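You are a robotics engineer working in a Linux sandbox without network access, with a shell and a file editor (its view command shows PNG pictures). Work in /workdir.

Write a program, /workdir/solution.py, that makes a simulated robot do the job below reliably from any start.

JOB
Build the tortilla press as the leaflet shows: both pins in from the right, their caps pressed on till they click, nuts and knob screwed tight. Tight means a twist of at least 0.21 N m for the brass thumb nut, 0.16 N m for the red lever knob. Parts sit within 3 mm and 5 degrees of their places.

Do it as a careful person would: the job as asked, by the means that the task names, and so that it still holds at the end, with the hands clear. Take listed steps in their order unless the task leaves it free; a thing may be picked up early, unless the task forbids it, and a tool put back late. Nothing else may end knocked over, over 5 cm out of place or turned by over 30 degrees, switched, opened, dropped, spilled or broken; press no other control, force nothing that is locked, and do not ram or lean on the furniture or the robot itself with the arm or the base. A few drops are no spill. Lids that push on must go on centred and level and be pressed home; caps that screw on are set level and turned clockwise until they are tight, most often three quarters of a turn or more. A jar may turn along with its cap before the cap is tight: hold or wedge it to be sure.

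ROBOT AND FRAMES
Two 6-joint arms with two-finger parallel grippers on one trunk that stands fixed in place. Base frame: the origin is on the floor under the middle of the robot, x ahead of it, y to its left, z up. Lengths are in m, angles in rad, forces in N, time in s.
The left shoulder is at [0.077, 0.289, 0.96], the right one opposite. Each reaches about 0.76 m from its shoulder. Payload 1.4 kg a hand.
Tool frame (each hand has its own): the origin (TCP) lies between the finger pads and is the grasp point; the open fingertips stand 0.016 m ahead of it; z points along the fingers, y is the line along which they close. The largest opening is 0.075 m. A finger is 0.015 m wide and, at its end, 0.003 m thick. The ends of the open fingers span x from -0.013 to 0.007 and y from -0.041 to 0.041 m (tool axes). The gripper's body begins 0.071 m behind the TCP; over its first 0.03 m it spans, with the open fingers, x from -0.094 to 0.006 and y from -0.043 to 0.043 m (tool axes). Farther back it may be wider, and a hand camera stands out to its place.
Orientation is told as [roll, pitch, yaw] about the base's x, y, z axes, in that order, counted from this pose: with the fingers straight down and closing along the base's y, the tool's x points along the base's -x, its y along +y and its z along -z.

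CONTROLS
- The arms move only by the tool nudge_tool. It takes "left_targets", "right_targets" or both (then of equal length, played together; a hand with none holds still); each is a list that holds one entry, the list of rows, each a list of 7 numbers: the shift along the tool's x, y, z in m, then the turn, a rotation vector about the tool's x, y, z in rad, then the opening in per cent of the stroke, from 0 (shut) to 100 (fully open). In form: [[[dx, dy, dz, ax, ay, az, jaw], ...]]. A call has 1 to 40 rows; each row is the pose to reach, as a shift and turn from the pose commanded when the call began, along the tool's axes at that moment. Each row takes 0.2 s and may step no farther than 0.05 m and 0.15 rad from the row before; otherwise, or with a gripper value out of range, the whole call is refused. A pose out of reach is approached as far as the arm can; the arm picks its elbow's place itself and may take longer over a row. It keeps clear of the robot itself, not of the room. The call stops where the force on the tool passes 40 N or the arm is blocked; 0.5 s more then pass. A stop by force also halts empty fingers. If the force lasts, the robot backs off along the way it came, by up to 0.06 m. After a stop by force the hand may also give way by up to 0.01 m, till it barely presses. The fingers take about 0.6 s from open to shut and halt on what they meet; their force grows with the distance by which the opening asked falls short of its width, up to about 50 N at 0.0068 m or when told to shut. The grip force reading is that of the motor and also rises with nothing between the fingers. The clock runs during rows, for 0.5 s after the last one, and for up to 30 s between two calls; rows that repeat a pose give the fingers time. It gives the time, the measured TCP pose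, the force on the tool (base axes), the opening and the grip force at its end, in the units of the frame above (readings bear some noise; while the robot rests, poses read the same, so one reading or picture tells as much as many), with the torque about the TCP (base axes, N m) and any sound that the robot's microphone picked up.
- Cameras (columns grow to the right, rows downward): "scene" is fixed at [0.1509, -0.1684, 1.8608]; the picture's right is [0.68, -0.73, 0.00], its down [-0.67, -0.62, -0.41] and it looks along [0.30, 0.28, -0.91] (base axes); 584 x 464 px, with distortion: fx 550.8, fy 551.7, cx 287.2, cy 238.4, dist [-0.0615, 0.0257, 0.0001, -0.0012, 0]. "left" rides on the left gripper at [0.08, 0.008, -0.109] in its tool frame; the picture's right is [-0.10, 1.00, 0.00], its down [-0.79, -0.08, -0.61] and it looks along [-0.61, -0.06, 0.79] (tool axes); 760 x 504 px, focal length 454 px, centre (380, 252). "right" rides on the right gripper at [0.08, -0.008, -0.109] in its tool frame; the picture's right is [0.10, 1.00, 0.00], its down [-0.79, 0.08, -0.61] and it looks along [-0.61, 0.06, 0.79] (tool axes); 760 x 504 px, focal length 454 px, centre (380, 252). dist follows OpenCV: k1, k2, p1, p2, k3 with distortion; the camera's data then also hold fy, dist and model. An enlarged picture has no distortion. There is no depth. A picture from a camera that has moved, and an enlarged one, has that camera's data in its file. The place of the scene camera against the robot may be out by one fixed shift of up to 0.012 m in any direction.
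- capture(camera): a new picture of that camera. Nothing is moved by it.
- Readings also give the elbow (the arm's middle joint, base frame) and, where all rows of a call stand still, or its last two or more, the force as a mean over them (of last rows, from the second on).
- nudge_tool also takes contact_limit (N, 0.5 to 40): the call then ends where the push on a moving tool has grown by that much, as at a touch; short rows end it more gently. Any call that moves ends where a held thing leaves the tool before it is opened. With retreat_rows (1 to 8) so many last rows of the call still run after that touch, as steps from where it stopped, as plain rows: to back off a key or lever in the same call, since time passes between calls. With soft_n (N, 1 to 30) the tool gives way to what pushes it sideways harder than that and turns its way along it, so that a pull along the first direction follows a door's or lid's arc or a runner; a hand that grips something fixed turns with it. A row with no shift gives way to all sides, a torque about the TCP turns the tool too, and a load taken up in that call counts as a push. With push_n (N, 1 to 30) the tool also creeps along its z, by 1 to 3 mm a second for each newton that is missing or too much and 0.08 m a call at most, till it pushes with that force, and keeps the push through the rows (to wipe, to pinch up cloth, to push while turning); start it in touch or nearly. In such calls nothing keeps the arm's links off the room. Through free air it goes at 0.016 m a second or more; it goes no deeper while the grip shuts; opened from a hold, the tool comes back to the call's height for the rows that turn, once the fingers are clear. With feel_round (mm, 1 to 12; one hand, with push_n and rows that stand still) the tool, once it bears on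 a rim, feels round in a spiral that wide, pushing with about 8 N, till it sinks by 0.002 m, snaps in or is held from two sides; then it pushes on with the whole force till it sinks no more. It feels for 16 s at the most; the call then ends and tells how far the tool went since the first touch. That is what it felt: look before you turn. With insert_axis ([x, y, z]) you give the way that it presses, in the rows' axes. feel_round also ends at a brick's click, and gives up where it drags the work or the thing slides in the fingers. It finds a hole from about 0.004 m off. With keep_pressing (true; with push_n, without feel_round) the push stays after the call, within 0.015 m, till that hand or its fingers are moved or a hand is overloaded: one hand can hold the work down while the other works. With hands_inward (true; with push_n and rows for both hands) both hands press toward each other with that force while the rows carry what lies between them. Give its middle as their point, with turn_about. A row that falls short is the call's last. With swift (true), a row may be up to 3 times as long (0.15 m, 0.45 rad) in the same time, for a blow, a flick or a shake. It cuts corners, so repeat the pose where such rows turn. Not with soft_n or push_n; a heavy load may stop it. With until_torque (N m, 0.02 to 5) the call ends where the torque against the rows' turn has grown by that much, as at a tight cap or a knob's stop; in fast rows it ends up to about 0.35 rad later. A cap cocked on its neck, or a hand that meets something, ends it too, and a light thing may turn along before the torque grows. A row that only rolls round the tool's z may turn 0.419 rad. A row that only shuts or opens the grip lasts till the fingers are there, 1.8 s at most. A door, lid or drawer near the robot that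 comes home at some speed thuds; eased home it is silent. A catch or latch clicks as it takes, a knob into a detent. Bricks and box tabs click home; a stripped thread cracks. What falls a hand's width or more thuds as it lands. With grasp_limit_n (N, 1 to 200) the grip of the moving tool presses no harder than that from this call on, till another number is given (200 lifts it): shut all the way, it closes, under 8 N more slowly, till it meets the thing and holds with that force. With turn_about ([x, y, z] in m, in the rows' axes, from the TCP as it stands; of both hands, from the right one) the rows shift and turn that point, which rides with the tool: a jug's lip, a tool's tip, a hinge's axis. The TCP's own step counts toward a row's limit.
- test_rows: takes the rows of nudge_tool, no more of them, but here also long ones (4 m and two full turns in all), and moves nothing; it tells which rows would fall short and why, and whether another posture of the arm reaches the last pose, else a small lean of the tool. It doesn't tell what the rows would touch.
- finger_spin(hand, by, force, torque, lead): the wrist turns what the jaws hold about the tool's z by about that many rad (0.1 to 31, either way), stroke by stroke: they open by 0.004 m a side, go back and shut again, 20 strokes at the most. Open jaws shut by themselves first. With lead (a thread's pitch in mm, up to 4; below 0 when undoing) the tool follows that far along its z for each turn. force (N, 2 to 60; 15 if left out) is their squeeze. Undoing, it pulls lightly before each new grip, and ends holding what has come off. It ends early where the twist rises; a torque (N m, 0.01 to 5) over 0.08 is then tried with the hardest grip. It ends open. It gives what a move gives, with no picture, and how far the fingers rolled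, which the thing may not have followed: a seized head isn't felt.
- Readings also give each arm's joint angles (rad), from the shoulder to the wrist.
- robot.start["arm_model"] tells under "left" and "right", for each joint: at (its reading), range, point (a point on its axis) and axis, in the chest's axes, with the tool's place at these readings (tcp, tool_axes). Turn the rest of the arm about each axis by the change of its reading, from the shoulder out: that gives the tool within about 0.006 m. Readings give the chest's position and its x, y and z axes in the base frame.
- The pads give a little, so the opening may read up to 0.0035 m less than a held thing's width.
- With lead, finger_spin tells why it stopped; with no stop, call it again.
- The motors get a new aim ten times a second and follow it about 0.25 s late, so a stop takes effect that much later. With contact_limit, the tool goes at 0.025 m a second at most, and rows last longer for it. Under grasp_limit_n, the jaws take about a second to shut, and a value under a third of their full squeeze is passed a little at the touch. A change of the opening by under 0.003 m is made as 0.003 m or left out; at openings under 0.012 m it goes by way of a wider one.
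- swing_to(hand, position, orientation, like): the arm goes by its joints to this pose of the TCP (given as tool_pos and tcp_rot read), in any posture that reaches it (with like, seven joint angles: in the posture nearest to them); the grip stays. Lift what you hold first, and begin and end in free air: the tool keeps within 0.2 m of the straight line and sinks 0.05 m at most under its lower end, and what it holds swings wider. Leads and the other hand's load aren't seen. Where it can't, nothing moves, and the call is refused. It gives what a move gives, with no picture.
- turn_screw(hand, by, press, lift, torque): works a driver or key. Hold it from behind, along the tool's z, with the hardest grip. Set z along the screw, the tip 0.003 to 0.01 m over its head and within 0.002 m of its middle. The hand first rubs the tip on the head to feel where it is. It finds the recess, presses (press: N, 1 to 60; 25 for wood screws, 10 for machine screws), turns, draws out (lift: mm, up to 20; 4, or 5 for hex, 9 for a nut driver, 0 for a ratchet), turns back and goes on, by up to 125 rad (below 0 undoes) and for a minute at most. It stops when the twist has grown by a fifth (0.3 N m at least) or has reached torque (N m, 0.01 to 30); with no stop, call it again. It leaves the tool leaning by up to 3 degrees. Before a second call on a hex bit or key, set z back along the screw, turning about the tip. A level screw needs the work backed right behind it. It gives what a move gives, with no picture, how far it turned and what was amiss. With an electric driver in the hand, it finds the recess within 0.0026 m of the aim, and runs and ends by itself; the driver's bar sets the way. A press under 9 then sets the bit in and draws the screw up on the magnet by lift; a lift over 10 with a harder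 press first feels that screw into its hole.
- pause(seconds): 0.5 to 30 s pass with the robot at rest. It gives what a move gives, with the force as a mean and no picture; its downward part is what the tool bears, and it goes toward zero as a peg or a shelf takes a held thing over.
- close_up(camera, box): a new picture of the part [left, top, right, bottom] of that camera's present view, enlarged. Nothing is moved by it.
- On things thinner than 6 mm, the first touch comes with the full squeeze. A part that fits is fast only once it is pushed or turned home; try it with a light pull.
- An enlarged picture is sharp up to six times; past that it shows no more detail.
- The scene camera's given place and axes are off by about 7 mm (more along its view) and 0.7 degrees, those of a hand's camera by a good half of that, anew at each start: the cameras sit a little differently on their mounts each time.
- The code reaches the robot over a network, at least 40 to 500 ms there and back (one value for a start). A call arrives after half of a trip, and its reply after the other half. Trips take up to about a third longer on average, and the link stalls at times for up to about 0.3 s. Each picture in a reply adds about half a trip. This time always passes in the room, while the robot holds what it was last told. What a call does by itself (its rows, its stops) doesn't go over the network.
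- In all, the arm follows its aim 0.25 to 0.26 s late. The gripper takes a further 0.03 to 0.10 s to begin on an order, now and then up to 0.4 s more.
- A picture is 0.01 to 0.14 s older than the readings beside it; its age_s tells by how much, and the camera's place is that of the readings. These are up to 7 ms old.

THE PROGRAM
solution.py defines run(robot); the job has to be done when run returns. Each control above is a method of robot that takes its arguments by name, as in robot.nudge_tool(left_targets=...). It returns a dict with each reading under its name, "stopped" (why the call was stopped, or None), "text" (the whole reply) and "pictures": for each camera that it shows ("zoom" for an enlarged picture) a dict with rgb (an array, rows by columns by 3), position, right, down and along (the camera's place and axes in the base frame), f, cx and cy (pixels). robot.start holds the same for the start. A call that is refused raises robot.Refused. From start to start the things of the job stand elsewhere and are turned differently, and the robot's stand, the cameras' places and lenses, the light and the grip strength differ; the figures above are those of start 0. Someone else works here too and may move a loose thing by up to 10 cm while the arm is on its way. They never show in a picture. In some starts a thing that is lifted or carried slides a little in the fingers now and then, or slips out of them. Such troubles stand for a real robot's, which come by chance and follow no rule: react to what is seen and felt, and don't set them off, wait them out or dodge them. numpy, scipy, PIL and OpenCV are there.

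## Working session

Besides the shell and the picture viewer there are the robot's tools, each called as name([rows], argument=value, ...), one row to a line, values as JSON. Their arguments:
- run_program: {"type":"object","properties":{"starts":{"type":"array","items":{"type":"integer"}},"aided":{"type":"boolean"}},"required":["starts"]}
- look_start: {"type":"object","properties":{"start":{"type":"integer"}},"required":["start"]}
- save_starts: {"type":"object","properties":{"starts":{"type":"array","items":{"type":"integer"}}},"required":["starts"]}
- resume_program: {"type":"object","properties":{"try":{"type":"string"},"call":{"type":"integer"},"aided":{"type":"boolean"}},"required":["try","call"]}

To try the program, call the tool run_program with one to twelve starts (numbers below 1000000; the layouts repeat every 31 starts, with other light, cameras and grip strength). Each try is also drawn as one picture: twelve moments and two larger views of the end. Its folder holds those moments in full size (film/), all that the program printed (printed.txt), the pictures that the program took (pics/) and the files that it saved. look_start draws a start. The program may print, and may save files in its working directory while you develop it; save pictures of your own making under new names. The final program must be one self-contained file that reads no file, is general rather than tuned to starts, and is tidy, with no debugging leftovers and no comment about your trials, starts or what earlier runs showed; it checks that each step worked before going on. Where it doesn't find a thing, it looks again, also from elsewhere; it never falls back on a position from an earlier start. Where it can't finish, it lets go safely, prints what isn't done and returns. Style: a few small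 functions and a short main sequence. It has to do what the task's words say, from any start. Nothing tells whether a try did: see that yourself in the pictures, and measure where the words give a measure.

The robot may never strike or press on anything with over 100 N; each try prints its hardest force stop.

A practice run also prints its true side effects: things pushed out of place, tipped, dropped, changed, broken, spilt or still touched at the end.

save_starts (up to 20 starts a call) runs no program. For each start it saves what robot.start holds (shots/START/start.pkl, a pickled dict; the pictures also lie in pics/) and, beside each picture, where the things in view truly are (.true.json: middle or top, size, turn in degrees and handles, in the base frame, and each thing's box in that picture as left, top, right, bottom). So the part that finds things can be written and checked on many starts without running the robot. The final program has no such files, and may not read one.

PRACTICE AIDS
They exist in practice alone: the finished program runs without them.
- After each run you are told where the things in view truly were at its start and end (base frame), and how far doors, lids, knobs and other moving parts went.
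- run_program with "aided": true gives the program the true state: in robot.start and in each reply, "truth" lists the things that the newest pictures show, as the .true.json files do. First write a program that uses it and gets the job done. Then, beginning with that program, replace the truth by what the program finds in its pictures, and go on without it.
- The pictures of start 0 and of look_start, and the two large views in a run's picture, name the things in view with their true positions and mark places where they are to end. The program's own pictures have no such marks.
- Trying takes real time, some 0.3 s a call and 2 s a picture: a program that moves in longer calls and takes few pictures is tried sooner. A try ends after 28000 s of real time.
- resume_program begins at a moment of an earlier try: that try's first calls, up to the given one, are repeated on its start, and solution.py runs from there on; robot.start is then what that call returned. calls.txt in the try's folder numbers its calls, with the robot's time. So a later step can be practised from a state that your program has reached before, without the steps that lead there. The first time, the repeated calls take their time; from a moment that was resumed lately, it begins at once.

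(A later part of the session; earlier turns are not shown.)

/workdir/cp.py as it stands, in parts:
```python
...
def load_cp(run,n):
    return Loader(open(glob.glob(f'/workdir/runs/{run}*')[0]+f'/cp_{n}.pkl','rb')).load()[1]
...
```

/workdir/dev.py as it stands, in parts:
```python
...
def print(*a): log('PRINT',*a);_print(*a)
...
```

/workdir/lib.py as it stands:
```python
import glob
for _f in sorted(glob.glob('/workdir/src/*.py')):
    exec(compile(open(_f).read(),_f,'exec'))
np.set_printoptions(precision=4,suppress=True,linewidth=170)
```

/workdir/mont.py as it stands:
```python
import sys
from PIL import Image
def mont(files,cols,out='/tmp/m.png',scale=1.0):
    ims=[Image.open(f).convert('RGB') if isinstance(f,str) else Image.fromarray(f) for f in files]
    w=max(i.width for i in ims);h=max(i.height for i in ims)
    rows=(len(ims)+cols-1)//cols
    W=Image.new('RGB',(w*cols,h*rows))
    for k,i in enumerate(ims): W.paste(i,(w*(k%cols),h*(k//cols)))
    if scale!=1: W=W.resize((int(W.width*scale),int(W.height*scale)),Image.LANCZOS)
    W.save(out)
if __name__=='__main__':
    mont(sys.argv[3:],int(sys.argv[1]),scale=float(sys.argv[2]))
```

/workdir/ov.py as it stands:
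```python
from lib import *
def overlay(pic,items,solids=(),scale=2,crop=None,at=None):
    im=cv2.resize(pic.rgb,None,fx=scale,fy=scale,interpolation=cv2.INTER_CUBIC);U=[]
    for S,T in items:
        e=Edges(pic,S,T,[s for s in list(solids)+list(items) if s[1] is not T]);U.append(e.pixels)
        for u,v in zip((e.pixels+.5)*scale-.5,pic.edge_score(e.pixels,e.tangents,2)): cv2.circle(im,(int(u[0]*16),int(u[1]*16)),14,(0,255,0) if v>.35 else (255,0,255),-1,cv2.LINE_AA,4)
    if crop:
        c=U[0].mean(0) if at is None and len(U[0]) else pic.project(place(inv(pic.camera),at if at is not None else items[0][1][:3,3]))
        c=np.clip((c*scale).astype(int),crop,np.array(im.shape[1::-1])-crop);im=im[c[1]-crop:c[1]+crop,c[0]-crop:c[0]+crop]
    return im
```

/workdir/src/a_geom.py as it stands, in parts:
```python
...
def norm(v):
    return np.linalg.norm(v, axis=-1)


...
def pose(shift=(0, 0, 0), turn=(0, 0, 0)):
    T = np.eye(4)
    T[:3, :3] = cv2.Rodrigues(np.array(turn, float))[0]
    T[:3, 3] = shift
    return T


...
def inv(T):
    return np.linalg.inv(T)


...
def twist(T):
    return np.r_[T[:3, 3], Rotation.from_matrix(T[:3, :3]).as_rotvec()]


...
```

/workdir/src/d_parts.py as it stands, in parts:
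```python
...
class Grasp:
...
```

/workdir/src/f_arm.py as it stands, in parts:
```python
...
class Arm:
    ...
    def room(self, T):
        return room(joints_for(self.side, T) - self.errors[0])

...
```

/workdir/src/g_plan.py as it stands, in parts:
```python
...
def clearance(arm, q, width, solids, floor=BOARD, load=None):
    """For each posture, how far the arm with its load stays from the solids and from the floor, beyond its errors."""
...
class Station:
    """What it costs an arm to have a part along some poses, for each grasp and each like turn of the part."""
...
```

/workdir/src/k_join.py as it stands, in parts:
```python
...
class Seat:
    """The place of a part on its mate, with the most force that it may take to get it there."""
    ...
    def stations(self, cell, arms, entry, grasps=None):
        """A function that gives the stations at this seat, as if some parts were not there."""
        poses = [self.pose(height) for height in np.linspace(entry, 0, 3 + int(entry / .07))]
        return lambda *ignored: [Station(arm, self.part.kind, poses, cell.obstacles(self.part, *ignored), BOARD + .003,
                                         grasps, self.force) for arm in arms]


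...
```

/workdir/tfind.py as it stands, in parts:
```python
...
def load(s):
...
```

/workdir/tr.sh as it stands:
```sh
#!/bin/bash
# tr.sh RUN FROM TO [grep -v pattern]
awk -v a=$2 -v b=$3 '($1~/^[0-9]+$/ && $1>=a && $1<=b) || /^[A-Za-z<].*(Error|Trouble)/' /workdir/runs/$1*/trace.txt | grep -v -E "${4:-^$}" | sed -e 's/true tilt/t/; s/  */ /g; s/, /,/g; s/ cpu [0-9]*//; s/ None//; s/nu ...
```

```bash
cd /workdir; W=170 ./tr.sh 028_start4 65 131 'settled|> park' | head -150
```

```text
 65 172.7 see l base n374 sh0.75 m0.61 [-2.2 2.1 -0.3] [ 0.2 0.5 -0.1] err[-5.7 3.5 -0.3] t 0 yaw -94.0
 65 172.7 see l plate n674 sh0.75 m0.59 [-0.0 0.1 -0.0] [-0.3 0.1 -0.0] err[-5.4 3.5 -0.1] t 0 yaw -94.0
 65 172.7 < inspect True
 65 172.7 < verify offset [ 0.4 -0.1 -0.1] turn [-0.1 0.1 -0.0]
 65 172.7 < do_step offset [ 0.4 -0.1 -0.1] turn [-0.1 0.1 -0.0]
 65 172.7 == checkpoint do_step
 65 172.7 > do_step seat of long pin
 65 172.7 > fit_pin seat of long pin
 65 172.7 > place_part seat of long pin
 65 172.7 > make_room long pin
 65 172.7 > fetch long pin [station(left),station(right)]
 65 172.7 > locate long pin
 65 172.7 > inspect long pin
 66 180.9 . l 35 w55.9 g0.0 F[0.76,0.31,0.43] T[-0.01,-0.02,0.0] 
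 67 186.6 . r 23 w75.0 g0.0 F[-1.63,0.12,-0.05] T[0.0,-0.02,0.02] 
 68 186.6 see r base n66 sh0.74 m0.66 [-0.5 -1.4 -1.4] [-0.2 0.1 -0.1] err[-6.0 3.3 -0.3] t 0 yaw -94.0
 68 186.6 > recheck right long pin
 68 186.6 < recheck False
 68 186.6 > way_round right long pin
 68 186.6 < way_round 3.487
 68 186.6 see r long pin n327 sh0.73 m0.47 [26.1 5.9 -1.0] [-0.5 2.8 -0.0] err[ 5.0 -2.1 -18.9] t 90 yaw 0.0
 69 195.4 . r 32 w75.0 g0.0 F[0.22,-0.16,0.31] T[-0.04,-0.02,-0.03] 
 70 195.4 see r base n493 sh0.70 m0.55 [-0.0 -0.4 -3.2] [-0.4 0.2 0.1] err[-6.0 3.3 -0.3] t 0 yaw -94.0
 70 195.4 > recheck right long pin
 70 195.4 < recheck True
 70 195.4 > way_round right long pin
 70 195.4 < way_round 2.08
 70 195.4 see r long pin n303 sh0.71 m0.51 [-0.3 -0.1 0.4] [ 0.0 -0.0 -0.0] err[-1.2 28.1 -8.5] t 90 yaw 0.0
 71 204.7 . r 36 w75.0 g0.0 F[0.17,-0.21,-0.32] T[0.01,0.02,0.0] 
 72 204.7 see r base n145 sh0.72 m0.55 [1.6 1.1 1.5] [ 0.3 -0.1 -0.1] err[-6.1 3.2 -0.3] t 0 yaw -94.0
 72 204.7 > recheck right long pin
 72 204.7 < recheck True
 72 204.7 > way_round right long pin
 72 204.7 < way_round 0.08028
 72 204.7 see r long pin n327 sh0.51 m0.51 [ 6.2 -4.2 -3.8] [ 0.6 1.0 -0.0] err[ 10.6 -14.0 -19.3] t 90 yaw 0.0
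 73 212.9 . r 31 w75.0 g0.2 F[-1.59,0.57,-0.04] T[-0.03,0.0,-0.02] 
 74 212.9 see r base n290 sh0.72 m0.55 [-2.3 1.7 0.6] [-0.1 0.6 -0.0] err[-6.1 3.4 -0.3] t 0 yaw -94.0
 74 212.9 > recheck right long pin
 74 212.9 < recheck True
 74 212.9 > way_round right long pin
 74 212.9 < way_round 1.953
 74 212.9 see r long pin n321 sh0.72 m0.53 [ 1.8 -0.0 -1.3] [ 0.0 0.3 -0.0] err[ -1.5 18.5 -12.7] t 90 yaw 0.0
 74 212.9 < inspect False
 74 212.9 > hunt long pin
 75 221.3 . r 32 w75.0 g0.0 F[1.55,-0.19,0.28] T[0.02,0.02,0.01] 
 76 221.3 > search [] [long pin]
 76 221.3 < search True
 76 221.3 > inspect long pin
 77 225.6 . r 10 w75.0 g0.1 F[0.01,-0.36,0.09] T[0.02,0.02,-0.02] 
 78 225.6 see r base n105 sh0.72 m0.66 [-0.8 -1.1 -0.8] [-0.2 0.0 0.0] err[-6.1 3.4 -0.3] t 0 yaw -94.0
 78 225.6 > recheck right long pin
 78 225.6 < recheck False
 78 225.6 > way_round right long pin
 78 225.6 < way_round 1.97
 78 225.6 see r long pin n318 sh0.76 m0.51 [-0.7 2.5 -1.7] [0.1 0.6 0.0] err[ 1.3 3.3 -2.0] t 90 yaw 0.0
 79 234.1 . r 32 w75.0 g0.0 F[-1.09,0.31,0.09] T[0.03,-0.03,0.0] 
 80 234.1 see r base n403 sh0.71 m0.51 [-0.9 1.3 -0.2] [-0.1 -0.2 0.3] err[-6.2 3.5 -0.3] t 0 yaw -94.0
 80 234.1 > recheck right long pin
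 80 234.1 < recheck False
 80 234.1 > way_round right long pin
 80 234.1 < way_round 1.819
 80 234.1 see r long pin n315 sh0.72 m0.50 [-3.3 -3.2 -0.7] [ 0.2 0.1 -0.0] err[-1.0 4.0 1.7] t 90 yaw 0.0
 80 234.1 < inspect True
 80 234.1 < locate
 80 234.1 > plan_fetch long pin [station(left),station(right)]
 80 234.1 < plan_fetch [station(right),station(right),]
 80 234.1 > pick_up long pin station(right)
 80 234.1 > take_hold right long pin
 81 238.8 . r 14 w24.2 g0.0 F[-0.32,-0.38,0.72] T[-0.01,0.01,0.0] 
 82 238.8 see r base n67 sh0.72 m0.55 [0.7 0.1 0.7] [ 0.1 0.0 -0.1] err[-6.1 3.8 -0.3] t 0 yaw -94.0
 82 238.8 see r long pin n267 sh0.66 m0.55 [ 0.7 0.6 -1.0] [ 0.0 -0.2 -0.0] err[-0.8 4.2 1.5] t 90 yaw 0.0
 83 240.5 . r 3 w24.2 g0.0 F[-0.3,-1.4,0.7] T[0.01,-0.01,0.02] 
 84 240.5 see r base n55 sh0.64 m0.49 [-0.4 0.2 0.6] [ 0.1 0.1 -0.0] err[-6.0 4.0 -0.3] t 0 yaw -94.0
 84 240.5 see r long pin n276 sh0.71 m0.56 [-0.2 1.1 -0.9] [-0.2 -0.3 0.0] err[-0.7 4.5 1.3] t 90 yaw 0.0
 85 241.9 . r 2 w24.2 g0.1 F[0.8,0.3,-0.2] T[0.05,-0.02,0.0] 
 86 243.1 . r 2 w24.2 g0.1 F[0.6,1.6,-0.2] T[0.04,0.01,-0.02] 
 87 244.1 . r 2 w24.2 g0.2 F[-0.5,-0.2,-0.1] T[0.01,0.01,0.01] 
 88 245.2 . r 2 w24.2 g0.0 F[2.0,-0.1,-0.6] T[0.02,-0.02,0.03] 
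 89 246.7 . r 4 w6.9 g55.9 F[-0.31,-0.28,0.05] T[0.01,-0.02,-0.01] 
 90 248.4 . r 5 w6.9 g56.2 F[-0.8,0.0,-1.4] T[-0.01,-0.03,-0.02] 
 90 248.4 < fetch station(right)
 90 248.4 > carry station(right)
 91 248.4 see r base n180 sh0.70 m0.57 [2.4 0.2 0.1] [ 0.1 0.0 -0.3] err[-5.7 4.3 -0.4] t 0 yaw -94.0
 91 248.4 NOT r plate n72 sh0.64 m0.25 [ 0.0 0.1 -0.2] [0.0 0.1 0.0] err[-5.3 4.2 -0.1] t 0 yaw -94.0
 91 248.4 see r long pin n97 sh0.68 m0.54 [-1.6 0.1 -0.6] [-0.3 -0.6 -0.0] err[-0.9 3.6 2.7] t 90 yaw 2.0
 92 252.7 . r 15 w6.9 g55.9 F[0.14,-0.5,-0.41] T[0.01,0.03,0.04] 
 92 252.7 < carry
 92 252.7 > align right seat of long pin
 92 252.7 > watch right seat of long pin 0
 93 261.5 . l 31 w55.9 g0.0 F[0.62,0.33,-0.01] T[-0.03,0.01,0.02] 
 93 261.5 < watch left offset [ 0.6 0.3 120.5] turn [ 0.3 -0.3 0.1]
 94 261.5 see r long pin n94 sh0.72 m0.55 [ 5.3 -1.3 -3.6] [ 0.9 3.3 -0.0] err[0.2 9.1 1.2] t 89 yaw 177.0
 95 261.5 see l base n73 sh0.77 m0.73 [-1.2 -2.3 1.6] [-0.3 0.0 -0.2] err[-5.9 4.4 -0.4] t 0 yaw -94.0
 95 261.5 see l plate n355 sh0.70 m0.59 [-0.0 -0.6 0.2] [0.3 0.2 0.1] err[-5.1 4.4 -0.1] t 0 yaw -94.0
 95 261.5 see l long pin n207 sh0.73 m0.46 [-0.8 -2.1 0.8] [0.3 1.0 0.0] err[-2.0 9.0 2.1] t 89 yaw 177.0
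 96 263.5 . r 2 w6.9 g56.4 F[-1.4,-0.3,-1.2] T[0.05,-0.02,0.0] 
 96 263.5 > watch right seat of long pin 1
 97 268.4 . l 12 w55.9 g0.1 F[1.61,-0.16,0.13] T[0.03,0.0,-0.02] 
 97 268.4 < watch left offset [ -0.6 -0.2 109.4] turn [ 0.1 0.3 -0.0]
 98 268.4 see r long pin n94 sh0.66 m0.51 [ 0.7 -0.2 -0.4] [ 0.1 0.2 -0.0] err[-2.6 8.8 1.3] t 93 yaw 168.0
 99 268.4 see l base n73 sh0.75 m0.68 [-1.1 -2.3 1.4] [-0.4 0.0 -0.2] err[-5.6 4.9 -0.4] t 0 yaw -94.0
 99 268.4 see l plate n355 sh0.70 m0.59 [-0.3 0.3 0.2] [ 0.1 -0.0 0.1] err[-5.3 4.8 -0.1] t 0 yaw -94.0
 99 268.4 see l long pin n171 sh0.73 m0.50 [-0.3 -0.0 0.4] [ 0.3 -0.1 -0.0] err[-2.6 8.7 1.5] t 93 yaw 168.0
 100 270.3 . r 2 w6.9 g56.4 F[-0.5,-0.9,-0.5] T[0.03,-0.03,0.02] 
 100 270.3 < align left offset [ -0.8 -0.1 105.3] turn [-0.0 0.1 0.1]
 100 270.3 > peck right seat of long pin left
 101 270.3 see r long pin n94 sh0.67 m0.49 [ 0.5 -0.1 -0.3] [ 0.0 0.1 -0.0] err[-2.8 10.0 1.8] t 93 yaw 168.0
 102 270.3 see l base n98 sh0.75 m0.66 [0.2 0.3 0.1] [ 0.0 -0.0 -0.0] err[-5.6 5.0 -0.4] t 0 yaw -94.0
 102 270.3 see l plate n356 sh0.69 m0.58 [-0.0 0.0 -0.0] [0.1 0.0 0.0] err[-5.2 4.8 -0.1] t 0 yaw -94.0
 102 270.3 see l long pin n169 sh0.75 m0.49 [-0.0 0.4 0.2] [ 0.1 -0.0 -0.0] err[-2.4 9.9 2.1] t 93 yaw 168.0
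 103 272.2 . r 2 w6.9 g55.9 F[-0.5,-0.4,-0.6] T[0.0,0.0,0.02] 
 104 273.2 . r 2 w6.9 g56.0 F[-0.1,-0.4,0.1] T[-0.02,0.02,0.05] 
 104 273.2 > drive right seat of long pin
 105 274.5 . r 2 w6.9 g56.4 F[-0.6,-0.3,-0.7] T[0.0,0.0,0.0] 
 106 275.6 . r 2 w6.9 g55.9 F[-1.1,-1.3,-1.4] T[-0.03,0.01,0.04] 
 107 276.7 . r 2 w6.9 g55.9 F[-2.1,-1.1,-1.7] T[0.05,0.0,0.04] 
 108 277.7 . r 2 w6.9 g56.6 F[-1.3,-1.6,0.0] T[0.03,0.01,0.05] 
 109 278.8 . r 2 w6.9 g56.1 F[-0.9,-2.7,-0.8] T[-0.03,-0.01,0.02] 
 110 279.9 . r 2 w6.9 g55.9 F[-2.5,-5.0,0.2] T[0.04,-0.01,0.06] 
 111 280.9 . r 2 w6.9 g56.0 F[-0.6,-3.1,-0.5] T[0.03,0.03,0.03] 
 112 282.0 . r 2 w6.9 g56.4 F[-1.6,-6.8,-0.9] T[-0.14,0.0,-0.02] 
 112 282.0 < drive False offset [ 2.9 -2.1 93.9] turn [-0.3 -1.4 -0.8]
 113 282.0 see r long pin n93 sh0.70 m0.51 [ 1.9 0.0 -0.7] [-0.0 1.2 -0.0] err[-4.0 12.9 1.3] t 94 yaw 164.0
 113 282.0 > drive right seat of long pin
 114 283.5 . r 2 w6.9 g55.9 F[-0.6,-1.6,-0.8] T[0.02,-0.02,-0.01] 
 115 284.5 . r 2 w6.9 g56.4 F[-1.0,-2.3,-0.8] T[0.01,0.0,0.01] 
 116 285.8 . r 2 w6.9 g55.9 F[-0.7,-2.9,-0.2] T[0.05,0.03,0.03] 
 117 286.9 . r 2 w6.9 g55.6 F[0.7,-4.0,-0.3] T[0.1,0.04,-0.01] 
 118 288.0 . r 2 w6.9 g56.2 F[-0.7,-5.1,-1.8] T[-0.25,0.01,-0.04] 
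 118 288.0 < drive False offset [ 2.8 -0.2 93.3] turn [-0.2 -1.2 0.0]
 119 289.2 . r 3 w6.9 g55.6 F[1.8,1.3,-2.2] T[-0.01,0.06,0.01] 
 120 289.2 see r long pin n94 sh0.69 m0.50 [ 1.5 -0.2 -0.8] [ 0.1 0.7 -0.0] err[-1.6 10.9 2.3] t 94 yaw 165.0
 121 289.2 see l base n95 sh0.76 m0.67 [ 0.1 1.2 -0.0] [ 0.0 -0.0 0.2] err[-5.5 5.9 -0.5] t 0 yaw -94.0
 121 289.2 see l plate n352 sh0.70 m0.58 [ 0.1 -0.1 -0.2] [ 0.1 0.0 -0.0] err[-5.0 6.0 -0.1] t 0 yaw -94.0
 121 289.2 see l long pin n169 sh0.74 m0.53 [-4.3 1.0 2.9] [-0.7 -2.0 -0.0] err[-2.4 8.0 3.0] t 94 yaw 165.0
 122 291.1 . r 2 w6.9 g55.8 F[0.6,0.3,-0.6] T[-0.01,0.02,0.02] 
 123 292.2 . r 2 w6.9 g55.9 F[-1.5,-0.6,-0.4] T[0.01,0.03,0.02] 
 124 293.3 . r 2 w6.9 g56.0 F[-1.2,-0.4,-0.6] T[-0.05,0.03,0.05] 
 125 294.4 . r 2 w6.9 g55.9 F[0.1,-0.1,-1.1] T[0.0,0.03,0.01] 
 125 294.4 > drive right seat of long pin
 126 295.5 . r 2 w6.9 g56.2 F[-1.3,-1.3,-1.2] T[0.03,0.03,0.03] 
 127 296.6 . r 2 w6.9 g55.8 F[-2.5,-1.8,0.0] T[0.01,0.01,0.07] 
 128 297.6 . r 2 w6.9 g56.3 F[0.3,-0.7,-0.1] T[0.03,0.03,0.02] 
 129 298.7 . r 2 w6.9 g56.3 F[-1.5,-3.2,-1.2] T[-0.01,-0.01,0.03] 
 130 299.8 . r 2 w6.9 g56.3 F[-0.6,-3.3,-0.4] T[0.0,-0.01,0.02] 
 130 299.8 < drive False offset [ 1.9 -0.7 97.3] turn [-0.0 -1.0 0.1]
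 131 299.8 see r long pin n94 sh0.68 m0.49 [ 1.3 -0.2 -0.9] [ 0.2 0.7 -0.0] err[-3.4 10.9 1.9] t 93 yaw 167.0
```

```bash
cd /workdir; cat show.py; python show.py 028_start4 95 99 101 102 121 157 
```

```text
"""show.py RUN n[:crop] ... : overlays of tracked parts on the pictures of these calls -> /tmp/m.png"""
from ov import *
from mont import mont
import sys,pickle
run=glob.glob('/workdir/runs/'+sys.argv[1]+'*')[0];looks=pickle.load(open(run+'/looks.pkl','rb'));K=dict(PARTS);ims=[]
for a in sys.argv[2:]:
    n,_,name=a.partition(':');raw=n.endswith('r');n=int(n.rstrip('r'));L=[l for l in looks if l['n']==n];l=L[-1]
    pic=Picture(dict(rgb=cv2.imread(f'{run}/p{n}.jpg')[...,::-1].copy(),f=l['f'],cx=l['c'][0],cy=l['c'][1]),l['camera'])
    names=list(dict.fromkeys(x['name'] for x in L[::-1]));items=[] if raw else [(K[m].shape,l['all'][m]) for m in names]
    name=name.replace('_',' ')
    at=place(l['all'][name],K[name].lead) if name else None
    im=overlay(pic,items,hand_solids(l['tool'],l['width'])[1:],2 if name else 1,250 if name else None,at)
    im=np.ascontiguousarray(im);cv2.putText(im,str(n),(5,20),0,.7,(255,255,0),2);ims.append(im)
mont(ims,min(len(ims),3 if ims[0].shape[1]<600 else 2))Traceback (most recent call last):
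  File "/workdir/show.py", line 7, in <module>
    n,_,name=a.partition(':');raw=n.endswith('r');n=int(n.rstrip('r'));L=[l for l in looks if l['n']==n];l=L[-1]
                                                                                                           ~^^^^
IndexError: list index out of range
```

View /tmp/m.png

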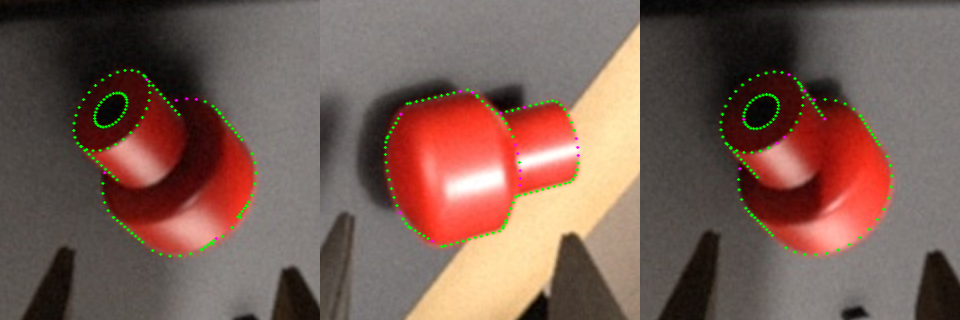

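```bash
cd /workdir; python show.py 028_start4 94 95 99 101 102 121
```

```text
(no output)
```

View /tmp/m.png

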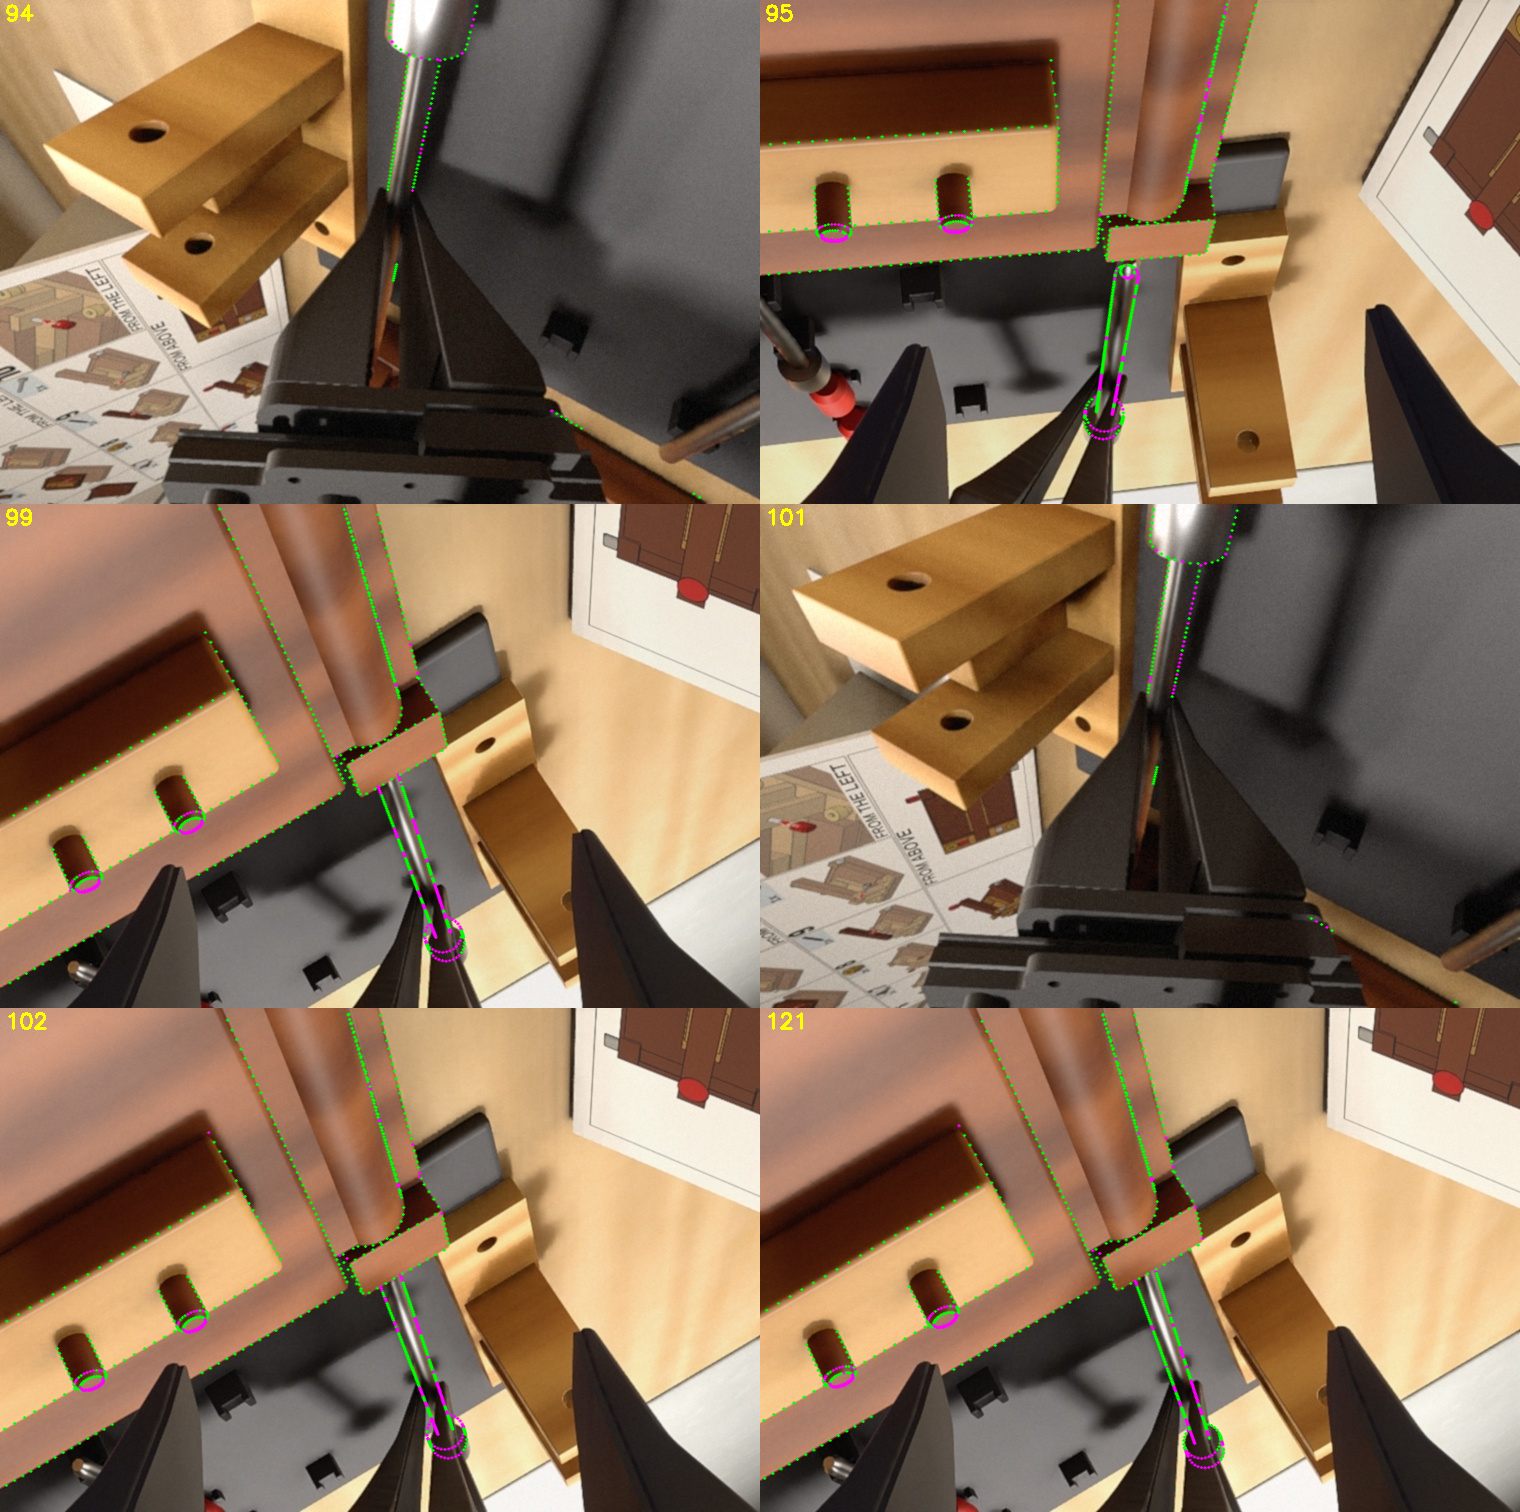

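```bash
cd /workdir; W=150 ./tr.sh 028_start4 846 856 'settled|> park|see . (base|plate|block|fork|first|second|long)'; echo; W=150 ./tr.sh 028_start4 1150 1222 'settled|> park|see . (base|plate|block|fork|first|second nut|long|lever)|NOT . (base|plate|block|fork|first|second nut|long|lever)'
```

```text
 846 1752.7 > recheck left lever
 846 1752.7 < recheck False
 846 1752.7 > way_round left lever
 846 1752.7 < way_round 8.775
 846 1752.7 see l lever n434 sh0.70 m0.62 [ 0.9 -0.3 3.8] [ 1.1 1.2 -0.3] err[-12.1 8.4 -1.8] t 0 yaw -91.0
 846 1752.7 < inspect True
 846 1752.7 > plan_fetch lever [station(left),station(right)]
 846 1752.7 < plan_fetch [station(left),station(left),]
 846 1752.7 > pick_up lever station(left)
 846 1752.7 > take_hold left lever
 847 1760.2 . l 29 w43.9 g0.0 F[-0.32,-0.49,0.77] T[0.01,0.05,0.02] 
 848 1760.2 see l lever n228 sh0.76 m0.64 [-0.5 -1.9 1.0] [-0.0 0.2 0.2] err[-12.2 7.6 -1.1] t 0 yaw -91.0
 849 1761.8 . l 3 w43.9 g0.0 F[-0.5,-0.1,1.0] T[0.0,-0.03,-0.01] 
 850 1761.8 see l lever n225 sh0.77 m0.62 [-0.1 -1.2 0.2] [-0.1 0.1 -0.0] err[-12.2 7.2 -1.0] t 0 yaw -91.0
 851 1763.3 . l 2 w43.9 g0.1 F[-1.0,0.1,1.2] T[0.0,0.01,-0.01] 
 852 1764.7 . l 4 w29.7 g56.2 F[-0.98,-1.18,1.19] T[0.04,0.03,-0.03] 
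 853 1766.4 . l 5 w29.7 g55.6 F[-0.8,-1.3,-2.4] T[-0.01,0.01,0.0] 
 853 1766.4 < fetch station(left)
 853 1766.4 > carry station(left)
 854 1766.4 see l lever n170 sh0.75 m0.62 [ 0.3 -0.0 1.4] [0.7 0.3 0.0] err[-11.9 7.4 0.1] t 1 yaw -91.0
 854 1766.4 < carry TROUBLE the lever sits badly in the fingers
 854 1766.4 < place_part TROUBLE the lever sits badly in the fingers
 854 1766.4 PRINT lever: the lever sits badly in the fingers
 854 1766.4 > free_hands seat of lever
 854 1766.4 > set_aside left
 854 1766.4 > put_down station(left)
 854 1766.4 > carry station(left)
 855 1766.4 see l lever n169 sh0.76 m0.62 [0.1 0.0 0.0] [0.2 0.0 0.0] err[-11.8 7.4 0.1] t 1 yaw -91.0
 856 1770.3 . l 11 w29.4 g56.2 F[0.04,0.14,-0.76] T[0.02,0.01,-0.03] 
 856 1770.3 < carry

1150 2396.1 see l short pin n29 sh0.66 m0.51 [-0.0 0.1 0.0] [0.1 0.0 0.0] err[-6.2 4.0 0.2] t 90 yaw -7.0
1150 2396.1 see l second cap n80 sh0.74 m0.59 [ 0.1 -0.1 -0.0] [ 0.0 0.2 -0.0] err[-8.1 4.2 0.3] t 91 yaw -1.0
1151 2397.7 . l 2 w16.8 g56.4 F[0.1,-0.5,-0.8] T[-0.02,0.01,-0.01] 
1151 2397.7 > drive left seat of second cap 4
1152 2398.8 . l 2 w16.8 g56.8 F[1.4,0.3,-0.1] T[0.01,0.0,-0.03] 
1153 2399.9 . l 2 w16.8 g55.6 F[-0.1,0.2,0.0] T[-0.01,0.0,-0.01] 
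1154 2401.1 . l 2 w16.8 g56.4 F[0.5,-0.1,-0.1] T[-0.04,0.02,0.0] 
1155 2402.2 . l 2 w16.8 g55.9 F[0.1,1.2,-0.1] T[0.0,0.01,-0.03] 
1156 2403.3 . l 2 w16.8 g56.6 F[-0.1,1.0,0.6] T[-0.02,0.01,-0.01] 
1156 2403.3 < drive True offset [-0.3 -0.2 -0.4] turn [ 0.2 -0.2 0.1]
1157 2403.3 < peck True offset [ 0.0 -0.3 0.1] turn [ 0.0 -0.2 -0.0]
1157 2403.3 > press_together left seat of second cap
1158 2405.0 . r 3 w17.7 g56.0 F[-1.1,-1.1,2.5] T[-0.17,0.04,-0.01] 
1159 2406.3 . l 3 w16.8 g56.7 F[1.3,2.9,1.7] T[0.04,-0.01,-0.04] 
1160 2407.6 . r 3 w17.7 g56.1 F[-0.3,-2.3,0.2] T[-0.11,0.02,0.04] 
1161 2408.9 . l 3 w16.8 g56.0 F[0.0,5.8,-0.3] T[0.06,-0.04,-0.06] 
1162 2410.1 . r 3 w17.7 g56.2 F[-1.6,-6.0,0.1] T[-0.1,0.0,0.03] 
1163 2411.4 . l 3 w16.8 g56.1 F[1.8,8.9,2.1] T[0.13,0.01,-0.04] 
1164 2412.7 . r 3 w17.7 g55.5 F[-2.8,-10.2,-1.7] T[-0.02,-0.03,0.04] 
1165 2413.9 . l 3 w16.8 g55.8 F[0.3,10.7,1.1] T[0.12,0.0,-0.02] 
1166 2415.2 . r 3 w17.7 g55.8 F[-0.7,-8.4,-2.0] T[-0.13,0.05,0.03] 
1167 2416.6 . l 3 w16.8 g55.9 F[2.1,15.2,6.0] T[0.2,-0.02,-0.06] 
1168 2417.8 . r 3 w17.7 g56.0 F[-1.3,-13.0,-1.6] T[-0.17,0.03,0.05] 
1169 2419.1 . l 3 w16.8 g56.1 F[2.3,17.0,2.6] T[0.23,0.02,-0.05] 
1170 2420.4 . r 3 w17.7 g55.8 F[-1.7,-13.7,-1.3] T[-0.13,0.08,0.03] 
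1171 2421.7 . l 3 w16.8 g56.0 F[2.9,20.1,0.4] T[0.2,0.0,-0.04] 
1172 2423.1 . r 3 w17.7 g56.0 F[-3.1,-17.0,-3.1] T[-0.19,-0.02,0.04] 
1173 2424.3 . l 3 w16.8 g56.2 F[-0.5,22.5,0.5] T[0.31,-0.08,-0.04] heard: snap
1174 2425.4 . l 2 w16.8 g55.7 F[0.3,20.2,2.0] T[0.2,-0.07,-0.07] 
1175 2426.6 . r 2 w17.7 g56.6 F[-0.6,-16.0,-0.7] T[-0.18,0.0,0.1] 
1176 2427.6 . l 2 w16.8 g56.1 F[1.9,18.1,3.0] T[0.15,0.05,-0.11] 
1177 2428.7 . r 2 w17.7 g56.0 F[-0.7,-16.9,1.6] T[-0.05,0.0,0.09] 
1178 2429.8 . l 2 w16.8 g55.8 F[0.5,12.6,0.8] T[0.1,-0.02,-0.04] 
1179 2430.9 . r 2 w17.7 g55.5 F[0.1,-11.6,1.1] T[-0.14,-0.03,0.04] 
1180 2432.0 . l 2 w16.8 g56.5 F[1.0,7.8,1.2] T[0.09,0.03,-0.01] 
1181 2433.2 . r 2 w17.7 g56.5 F[0.8,-9.0,1.4] T[-0.14,0.04,0.01] 
1182 2434.3 . l 2 w16.8 g55.7 F[-1.6,3.7,-0.9] T[0.08,-0.03,0.0] 
1183 2435.4 . r 2 w17.7 g55.9 F[2.6,-2.0,0.0] T[-0.11,0.06,0.15] 
1184 2436.4 . l 2 w16.8 g55.8 F[0.3,-0.6,-0.2] T[0.12,-0.03,-0.02] 
1185 2437.5 . r 2 w17.7 g55.6 F[2.8,3.0,-0.4] T[-0.14,0.06,0.28] 
1185 2437.5 < press_together offset [-0.8 -0.6 4.0] turn [ 1.0 -0.2 -1.1]
1185 2437.5 > let_go left short pin
1186 2438.6 . l 2 w16.8 g56.3 F[-0.2,-1.8,-0.9] T[0.15,0.0,0.01] 
1187 2440.0 . l 4 w33.8 g0.1 F[0.53,-0.3,-0.43] T[-0.01,0.04,-0.02] 
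1188 2441.7 . l 5 w33.8 g0.1 F[0.5,-0.5,-1.0] T[0.0,-0.03,0.02] 
1188 2441.7 > let_go right
1189 2442.8 . r 2 w17.7 g55.8 F[2.4,1.8,0.1] T[-0.03,0.02,0.26] 
1190 2444.2 . r 4 w34.5 g0.0 F[0.44,0.12,-0.19] T[0.0,0.03,0.0] 
1191 2445.9 . r 5 w34.5 g0.0 F[0.6,0.6,-1.8] T[0.0,-0.04,-0.01] 
1191 2445.9 < fit_cap offset [-0.8 -0.7 4.2] turn [ 0.9 -0.2 -1.1]
1191 2445.9 > verify seat of second cap
1191 2445.9 > inspect second cap
1192 2454.6 . r 39 w34.5 g0.1 F[-0.71,0.57,-0.66] T[0.01,-0.03,0.0] 
1193 2457.2 . l 7 w33.8 g0.0 F[0.99,-0.35,0.34] T[-0.01,0.0,-0.02] 
1194 2457.2 see l second cap n70 sh0.78 m0.66 [-0.7 0.2 -1.5] [-0.5 -1.0 -0.0] err[-6.9 4.1 1.2] t 90 yaw -6.0
1195 2465.8 . l 33 w33.8 g0.0 F[-0.6,-0.82,0.42] T[0.02,0.0,-0.03] 
1196 2465.8 see l second cap n57 sh0.76 m0.67 [ 0.3 -0.1 0.2] [0.3 0.2 0.0] err[-6.8 4.3 0.7] t 90 yaw -6.0
1196 2465.8 < inspect True
1196 2465.8 < verify TROUBLE the second cap is not home
1196 2465.8 PRINT second cap: the second cap is not home
1196 2465.8 > free_hands seat of second cap
1196 2465.8 < free_hands offset [-0.6 -0.8 3.3] turn [ 0.5 -0.9 0.0]
1196 2465.8 > locate base
1196 2465.8 > inspect base
1197 2473.5 . l 30 w33.8 g0.1 F[-0.17,0.57,-0.1] T[0.01,0.01,-0.02] 
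1199 2480.3 . l 25 w33.8 g0.1 F[-1.19,-0.38,0.08] T[0.01,-0.02,-0.01] 
1200 2480.3 < inspect True
1200 2480.3 > locate second cap
1200 2480.3 > inspect second cap
1201 2487.6 . l 28 w33.8 g0.1 F[0.89,0.02,-0.01] T[-0.05,-0.01,0.0] 
1202 2487.6 see l second cap n83 sh0.79 m0.70 [ 0.1 -0.3 0.2] [-0.4 -0.8 -0.0] err[-6.7 4.4 0.8] t 90 yaw -6.0
1203 2495.1 . l 28 w33.8 g0.1 F[0.95,-0.29,-0.19] T[0.02,0.0,0.05] 
1204 2495.1 see l second cap n57 sh0.78 m0.69 [ 0.4 -0.4 -0.0] [ 0.4 0.3 -0.0] err[-6.6 4.4 0.4] t 90 yaw -6.0
1204 2495.1 < inspect True
1204 2495.1 > fit_cap seat of second cap
1204 2495.1 > make_room short pin
1204 2495.1 > fetch second cap
1204 2495.1 > locate second cap
1204 2495.1 > inspect second cap
1205 2505.0 . l 32 w33.8 g0.0 F[-0.11,-0.14,-0.27] T[0.01,-0.03,0.02] 
1206 2505.0 see l second cap n78 sh0.78 m0.64 [0.2 0.0 0.1] [-0.1 -0.4 0.0] err[-6.6 4.5 0.5] t 90 yaw -6.0
1207 2512.3 . l 27 w33.8 g0.0 F[0.92,0.44,0.14] T[0.01,0.02,0.02] 
1208 2512.3 see l second cap n63 sh0.74 m0.57 [ 0.4 -0.5 0.2] [ 0.0 0.2 -0.0] err[-6.5 4.5 0.3] t 90 yaw -6.0
1208 2512.3 < inspect True
1208 2512.3 > plan_fetch second cap
1208 2512.3 < plan_fetch [station(left),station(left),]
1208 2512.3 > pick_up second cap station(left)
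1208 2512.3 > take_hold left second cap
1209 2518.8 . l 23 w33.8 g0.1 F[-1.16,-0.08,-0.05] T[-0.01,-0.01,-0.03] 
1210 2518.8 see l second cap n56 sh0.78 m0.69 [0.0 0.0 0.3] [ 0.1 0.1 -0.0] err[-6.5 4.6 0.3] t 90 yaw -6.0
1211 2520.6 . l 3 w33.8 g0.0 F[0.0,-0.2,1.1] T[0.0,-0.02,-0.05] 
1212 2521.6 . l 2 w33.8 g0.0 F[-1.4,-0.9,0.4] T[0.03,0.0,0.0] 
1213 2521.6 see l second cap n56 sh0.77 m0.71 [-0.0 0.2 0.1] [0.0 0.1 0.0] err[-6.5 4.7 0.3] t 90 yaw -6.0
1214 2523.2 . l 2 w33.8 g0.1 F[0.4,1.0,0.0] T[0.03,0.02,-0.01] 
1215 2524.3 . l 2 w33.8 g0.1 F[-0.1,0.4,-0.8] T[-0.03,-0.03,-0.01] 
1216 2525.8 . l 4 w16.8 g55.6 F[-0.02,0.04,0.2] T[0.06,-0.04,-0.05] 
1217 2527.5 . l 5 w16.8 g56.2 F[2.0,-2.7,-15.0] T[-0.16,-0.03,-0.06] 
1217 2527.5 < fetch station(left)
1217 2527.5 > put_down station(left)
1217 2527.5 > carry station(left)
1218 2527.5 see l second cap n31 sh0.78 m0.56 [-0.5 -0.0 0.2] [-0.1 0.3 -0.0] err[-10.9 4.3 1.1] t 86 yaw -29.0
1219 2531.7 . l 14 w17.0 g56.5 F[-16.85,10.04,15.41] T[0.26,0.07,-0.28] 
1219 2531.7 < carry
1220 2531.7 NOT l short pin n31 sh0.33 m0.20 [ 0.9 3.0 -0.5] [-0.1 0.0 0.0] err[-34.5 -9.2 -0.8] t 91 yaw -7.0
1220 2531.7 see l second cap n33 sh0.72 m0.66 [ 0.4 -0.0 -0.0] [0.5 0.3 0.0] err[-3.0 4.1 -3.5] t 92 yaw -5.0
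1221 2534.1 . l 6 w17.0 g55.9 F[1.5,4.0,6.0] T[0.16,0.0,0.03] STOP stopped in row 6 (left hand): the force on the tool passed its limit at 48 N (the r
1221 2534.1 < put_down TROUBLE the left arm was stopped
1221 2534.1 < make_room TROUBLE the left arm was stopped
1221 2534.1 < fit_cap TROUBLE the left arm was stopped
1221 2534.1 PRINT second cap: the left arm was stopped
1221 2534.1 > free_hands seat of second cap
1221 2534.1 > set_aside left
1221 2534.1 > put_down station(left)
1221 2534.1 > carry station(left)
1222 2534.1 NOT l short pin n47 sh0.32 m0.18 [ 0.1 -1.9 -0.9] [ 0.1 0.1 -0.0] err[-33.5 -9.2 -0.8] t 91 yaw -6.0
1222 2534.1 see l second cap n31 sh0.77 m0.58 [ 0.1 0.0 -0.1] [ 0.1 -0.5 0.0] err[-8.2 4.4 -1.7] t 92 yaw -6.0
```

```bash
cd /workdir; cat cp.py; cat > /tmp/a.py <<'E'
import sys;sys.path.insert(0,'/workdir')
from cp import *
cell=load_cp('028_start4',842)
looks=pickle.load(open('/workdir/runs/028_start4/looks.pkl','rb'))
for n in (854,888,920,952):
  l=[x for x in looks if x['n']==n][-1]
  part=cell.parts['lever'];arm=cell.arms[0]
  seat=Seat(part,cell.parts['fork'],pose([0,0,.0742]),4)
  st=seat.stations(cell,[arm],seat.entry+.02)()[0]
  tool=inv(l['all']['lever'])@l['tool']
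  g=np.argmin([norm(twist(inv(x.tool)@tool)*[1,1,1,.1,.1,.1]) for x in st.grasps])
  print(n,'planned',g,twist(inv(st.grasps[g].tool)@tool)*[1e3,1e3,1e3,57,57,57],st.cost[g],room(st.q[g,0]-arm.errors[0]).round(3).tolist())
  s2=Station(arm,part.kind,st.poses,st.solids,st.floor-.004,[Grasp(tool,.0216,0)],4,.09)
  q=s2.q[0,0];print('  held',s2.cost,room(q-arm.errors[0]).round(3).tolist(),(clearance(arm,q,.0376,st.solids,st.floor).min(1)*1e3),q[-2].round(2).tolist())
E
python /tmp/a.py; W=150 ./tr.sh 028_start5 64 140 'settled|> park|see . (base|plate)|  \. |way_round|> recheck' | head -90
```

```text
from lib import *
import pickle,sys
CONFIG={}
_src=open('/workdir/dev.py').read()
exec(_src[:_src.index('def short')])
def load_cp(run,n):
    return Loader(open(glob.glob(f'/workdir/runs/{run}*')[0]+f'/cp_{n}.pkl','rb')).load()[1]
np.set_printoptions(precision=3,suppress=True,linewidth=170,floatmode='maxprec')
854 planned 5 [ 0.872  0.072  1.137  0.6   -0.182 -0.329] [0.313] [1.015, 1.109, 1.201, 1.083]
  held [[0.31]] [1.032, 1.126, 1.203, 1.101] [45.    25.372 -0.127 38.787] [-0.45, 0.45, 0.28, -1.22, 0.17, 0.33]
888 planned 5 [ 1.53   0.006  0.897  0.324 -0.174 -0.3  ] [0.313] [1.015, 1.109, 1.201, 1.083]
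  held [[0.309]] [1.03, 1.124, 1.202, 1.098] [45.    25.334 -0.165 38.757] [-0.45, 0.45, 0.28, -1.22, 0.17, 0.34]
920 planned 6 [ 0.436  0.052 -0.226  0.413 -0.131 -0.3  ] [0.314] [1.026, 1.119, 1.21, 1.094]
  held [[0.312]] [1.034, 1.128, 1.21, 1.103] [45.    23.36  -2.139 36.798] [-0.45, 0.46, 0.28, -1.23, 0.17, 0.33]
952 planned 6 [ 0.392 -0.004 -1.011 -0.31  -0.42  -0.067] [0.314] [1.026, 1.119, 1.21, 1.094]
  held [[0.311]] [1.032, 1.126, 1.21, 1.101] [45.    24.315 -1.184 37.644] [-0.46, 0.45, 0.28, -1.22, 0.19, 0.34]
 64 166.8 < inspect True
 64 166.8 < verify offset [ 0.5 -0.4 -1.1] turn [-0.2 0.4 -0.0]
 64 166.8 < do_step offset [ 0.5 -0.4 -1.1] turn [-0.2 0.4 -0.0]
 64 166.8 == checkpoint do_step
 64 166.8 > do_step seat of long pin
 64 166.8 > fit_pin seat of long pin
 64 166.8 > place_part seat of long pin
 64 166.8 > make_room long pin
 64 166.8 > fetch fork
 64 166.8 > locate fork
 64 166.8 > inspect fork
 68 184.9 < recheck False
 68 184.9 see r fork n517 sh0.76 m0.68 [-2.0 5.7 -2.7] [0.6 0.4 0.2] err[-4.3 16.9 -4.2] t 0 yaw -90.0
 70 191.2 < recheck False
 70 191.2 see r fork n523 sh0.78 m0.70 [1.5 0.5 2.9] [ 0.1 -0.4 -0.2] err[-4.0 16.9 -2.7] t 0 yaw -90.0
 70 191.2 < inspect True
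 70 191.2 > plan_fetch fork
 70 191.2 < plan_fetch [station(right),station(right),]
 70 191.2 > pick_up fork station(right)
 70 191.2 > take_hold right fork
 73 201.7 see r fork n99 sh0.80 m0.78 [-0.7 -0.1 -1.8] [-0.0 0.3 -0.0] err[-4.0 17.9 -4.6] t 0 yaw -90.0
 76 204.2 see r fork n111 sh0.77 m0.74 [ 0.4 -0.4 0.5] [ 0.0 0.1 -0.0] err[-3.8 18.0 -4.3] t 0 yaw -90.0
 79 208.6 < fetch station(right)
 79 208.6 > put_down station(right)
 79 208.6 > carry station(right)
 80 208.6 see r fork n112 sh0.79 m0.72 [0.2 2.8 4.2] [ 1.5 0.0 -0.6] err[-3.0 17.4 -2.0] t 0 yaw -90.0
 81 213.4 < carry
 82 213.4 see r fork n114 sh0.80 m0.77 [-0.0 1.0 0.3] [ 0.7 0.1 -0.1] err[-10.0 12.9 0.1] t 2 yaw -86.0
 86 218.4 > let_go right
 89 222.5 < make_room
 89 222.5 > fetch long pin [station(left),station(right)]
 89 222.5 > locate long pin
 89 222.5 > inspect long pin
 91 228.5 < recheck False
 91 228.5 see r long pin n313 sh0.75 m0.62 [ 2.5 -2.3 -4.6] [-0.4 0.2 0.0] err[-2.6 13.3 -3.5] t 90 yaw 0.0
 93 234.9 < recheck False
 93 234.9 see r long pin n311 sh0.73 m0.51 [-3.7 0.4 -1.2] [-0.0 0.3 -0.0] err[-2.5 14.1 0.5] t 90 yaw 0.0
 93 234.9 < inspect True
 93 234.9 > plan_fetch long pin [station(left),station(right)]
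 93 234.9 < plan_fetch [station(left),station(left),]
 93 234.9 > pick_up long pin station(left)
 93 234.9 > take_hold left long pin
 96 252.4 see l long pin n219 sh0.74 m0.58 [ 1.2 -0.5 1.0] [0.2 0.0 0.0] err[-2.5 14.1 0.3] t 90 yaw 0.0
 101 257.0 see l long pin n227 sh0.72 m0.57 [-0.2 0.7 1.2] [-0.0 -0.1 0.0] err[-2.4 13.8 0.4] t 90 yaw 0.0
 107 264.4 < fetch station(left)
 107 264.4 > carry station(left)
 108 264.4 see l long pin n93 sh0.75 m0.57 [ 1.4 -0.3 2.6] [-0.3 -1.6 -0.0] err[-2.9 11.5 -2.9] t 90 yaw -2.0
 109 269.7 < carry
 109 269.7 > align left seat of long pin
 109 269.7 > watch left seat of long pin 0
 109 269.7 < watch offset [ -1.8 0.5 120.9] turn [-0.2 -0.1 0.0]
 110 269.7 see l long pin n95 sh0.80 m0.58 [ 0.2 -0.1 -0.2] [0.2 0.7 0.0] err[-3.0 15.5 -3.5] t 88 yaw -172.0
 110 269.7 < align TROUBLE the long pin and the press do not show as expected
 110 269.7 < place_part TROUBLE the long pin and the press do not show as expected
 110 269.7 < fit_pin TROUBLE the long pin and the press do not show as expected
 110 269.7 PRINT long pin: the long pin and the press do not show as expected
 110 269.7 > free_hands seat of long pin
 110 269.7 > set_aside left
 110 269.7 > put_down station(left)
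 110 269.7 > carry station(left)
 111 269.7 see l long pin n95 sh0.80 m0.58 [0.0 0.0 0.1] [0.0 0.2 0.0] err[-3.0 15.4 -3.3] t 88 yaw -172.0
 113 283.6 < carry
 114 283.6 see l long pin n98 sh0.79 m0.58 [0.8 0.0 1.4] [ 0.1 -0.2 0.0] err[-17.2 16.1 -3.0] t 91 yaw 127.0
 118 288.6 > let_go left
 121 292.7 < free_hands offset [ -36.9 -131.1 -49.1] turn [-120.9 14.1 -25.3]
 121 292.7 > locate base
 121 292.7 > inspect base
 125 304.7 < inspect True
 125 304.7 > locate long pin
 125 304.7 > inspect long pin
 127 312.5 < recheck False
 127 312.5 see l long pin n325 sh0.62 m0.61 [-3.4 7.0 -2.1] [-1.3 0.9 -0.0] err[-17.4 14.7 -1.1] t 92 yaw 126.0
 129 319.3 < recheck False
 129 319.3 see l long pin n326 sh0.77 m0.53 [-3.6 -3.6 -2.4] [ 0.5 -1.4 -0.0] err[-18.6 13.3 1.8] t 92 yaw 126.0
 129 319.3 < inspect True
 129 319.3 > fit_pin seat of long pin
 129 319.3 > place_part seat of long pin
 129 319.3 > make_room long pin
 129 319.3 > fetch long pin [station(left),station(right)]
 129 319.3 > locate long pin
 129 319.3 > inspect long pin
 131 327.7 < recheck False
 131 327.7 see l long pin n327 sh0.66 m0.58 [0.9 1.3 1.3] [-0.2 0.1 -0.0] err[-18.7 13.8 1.8] t 92 yaw 126.0
 133 333.9 < recheck True
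 133 333.9 see l long pin n325 sh0.59 m0.48 [0.7 0.2 0.4] [-2.4 1.2 0.0] err[-18.0 13.0 1.2] t 92 yaw 126.0
 135 342.8 < recheck False
 135 342.8 see l long pin n327 sh0.72 m0.58 [-0.7 -2.0 -0.5] [ 1.2 -1.1 0.0] err[-18.5 12.8 0.5] t 92 yaw 126.0
 135 342.8 < inspect True
 135 342.8 < locate
 135 342.8 > plan_fetch long pin [station(left),station(right)]
```

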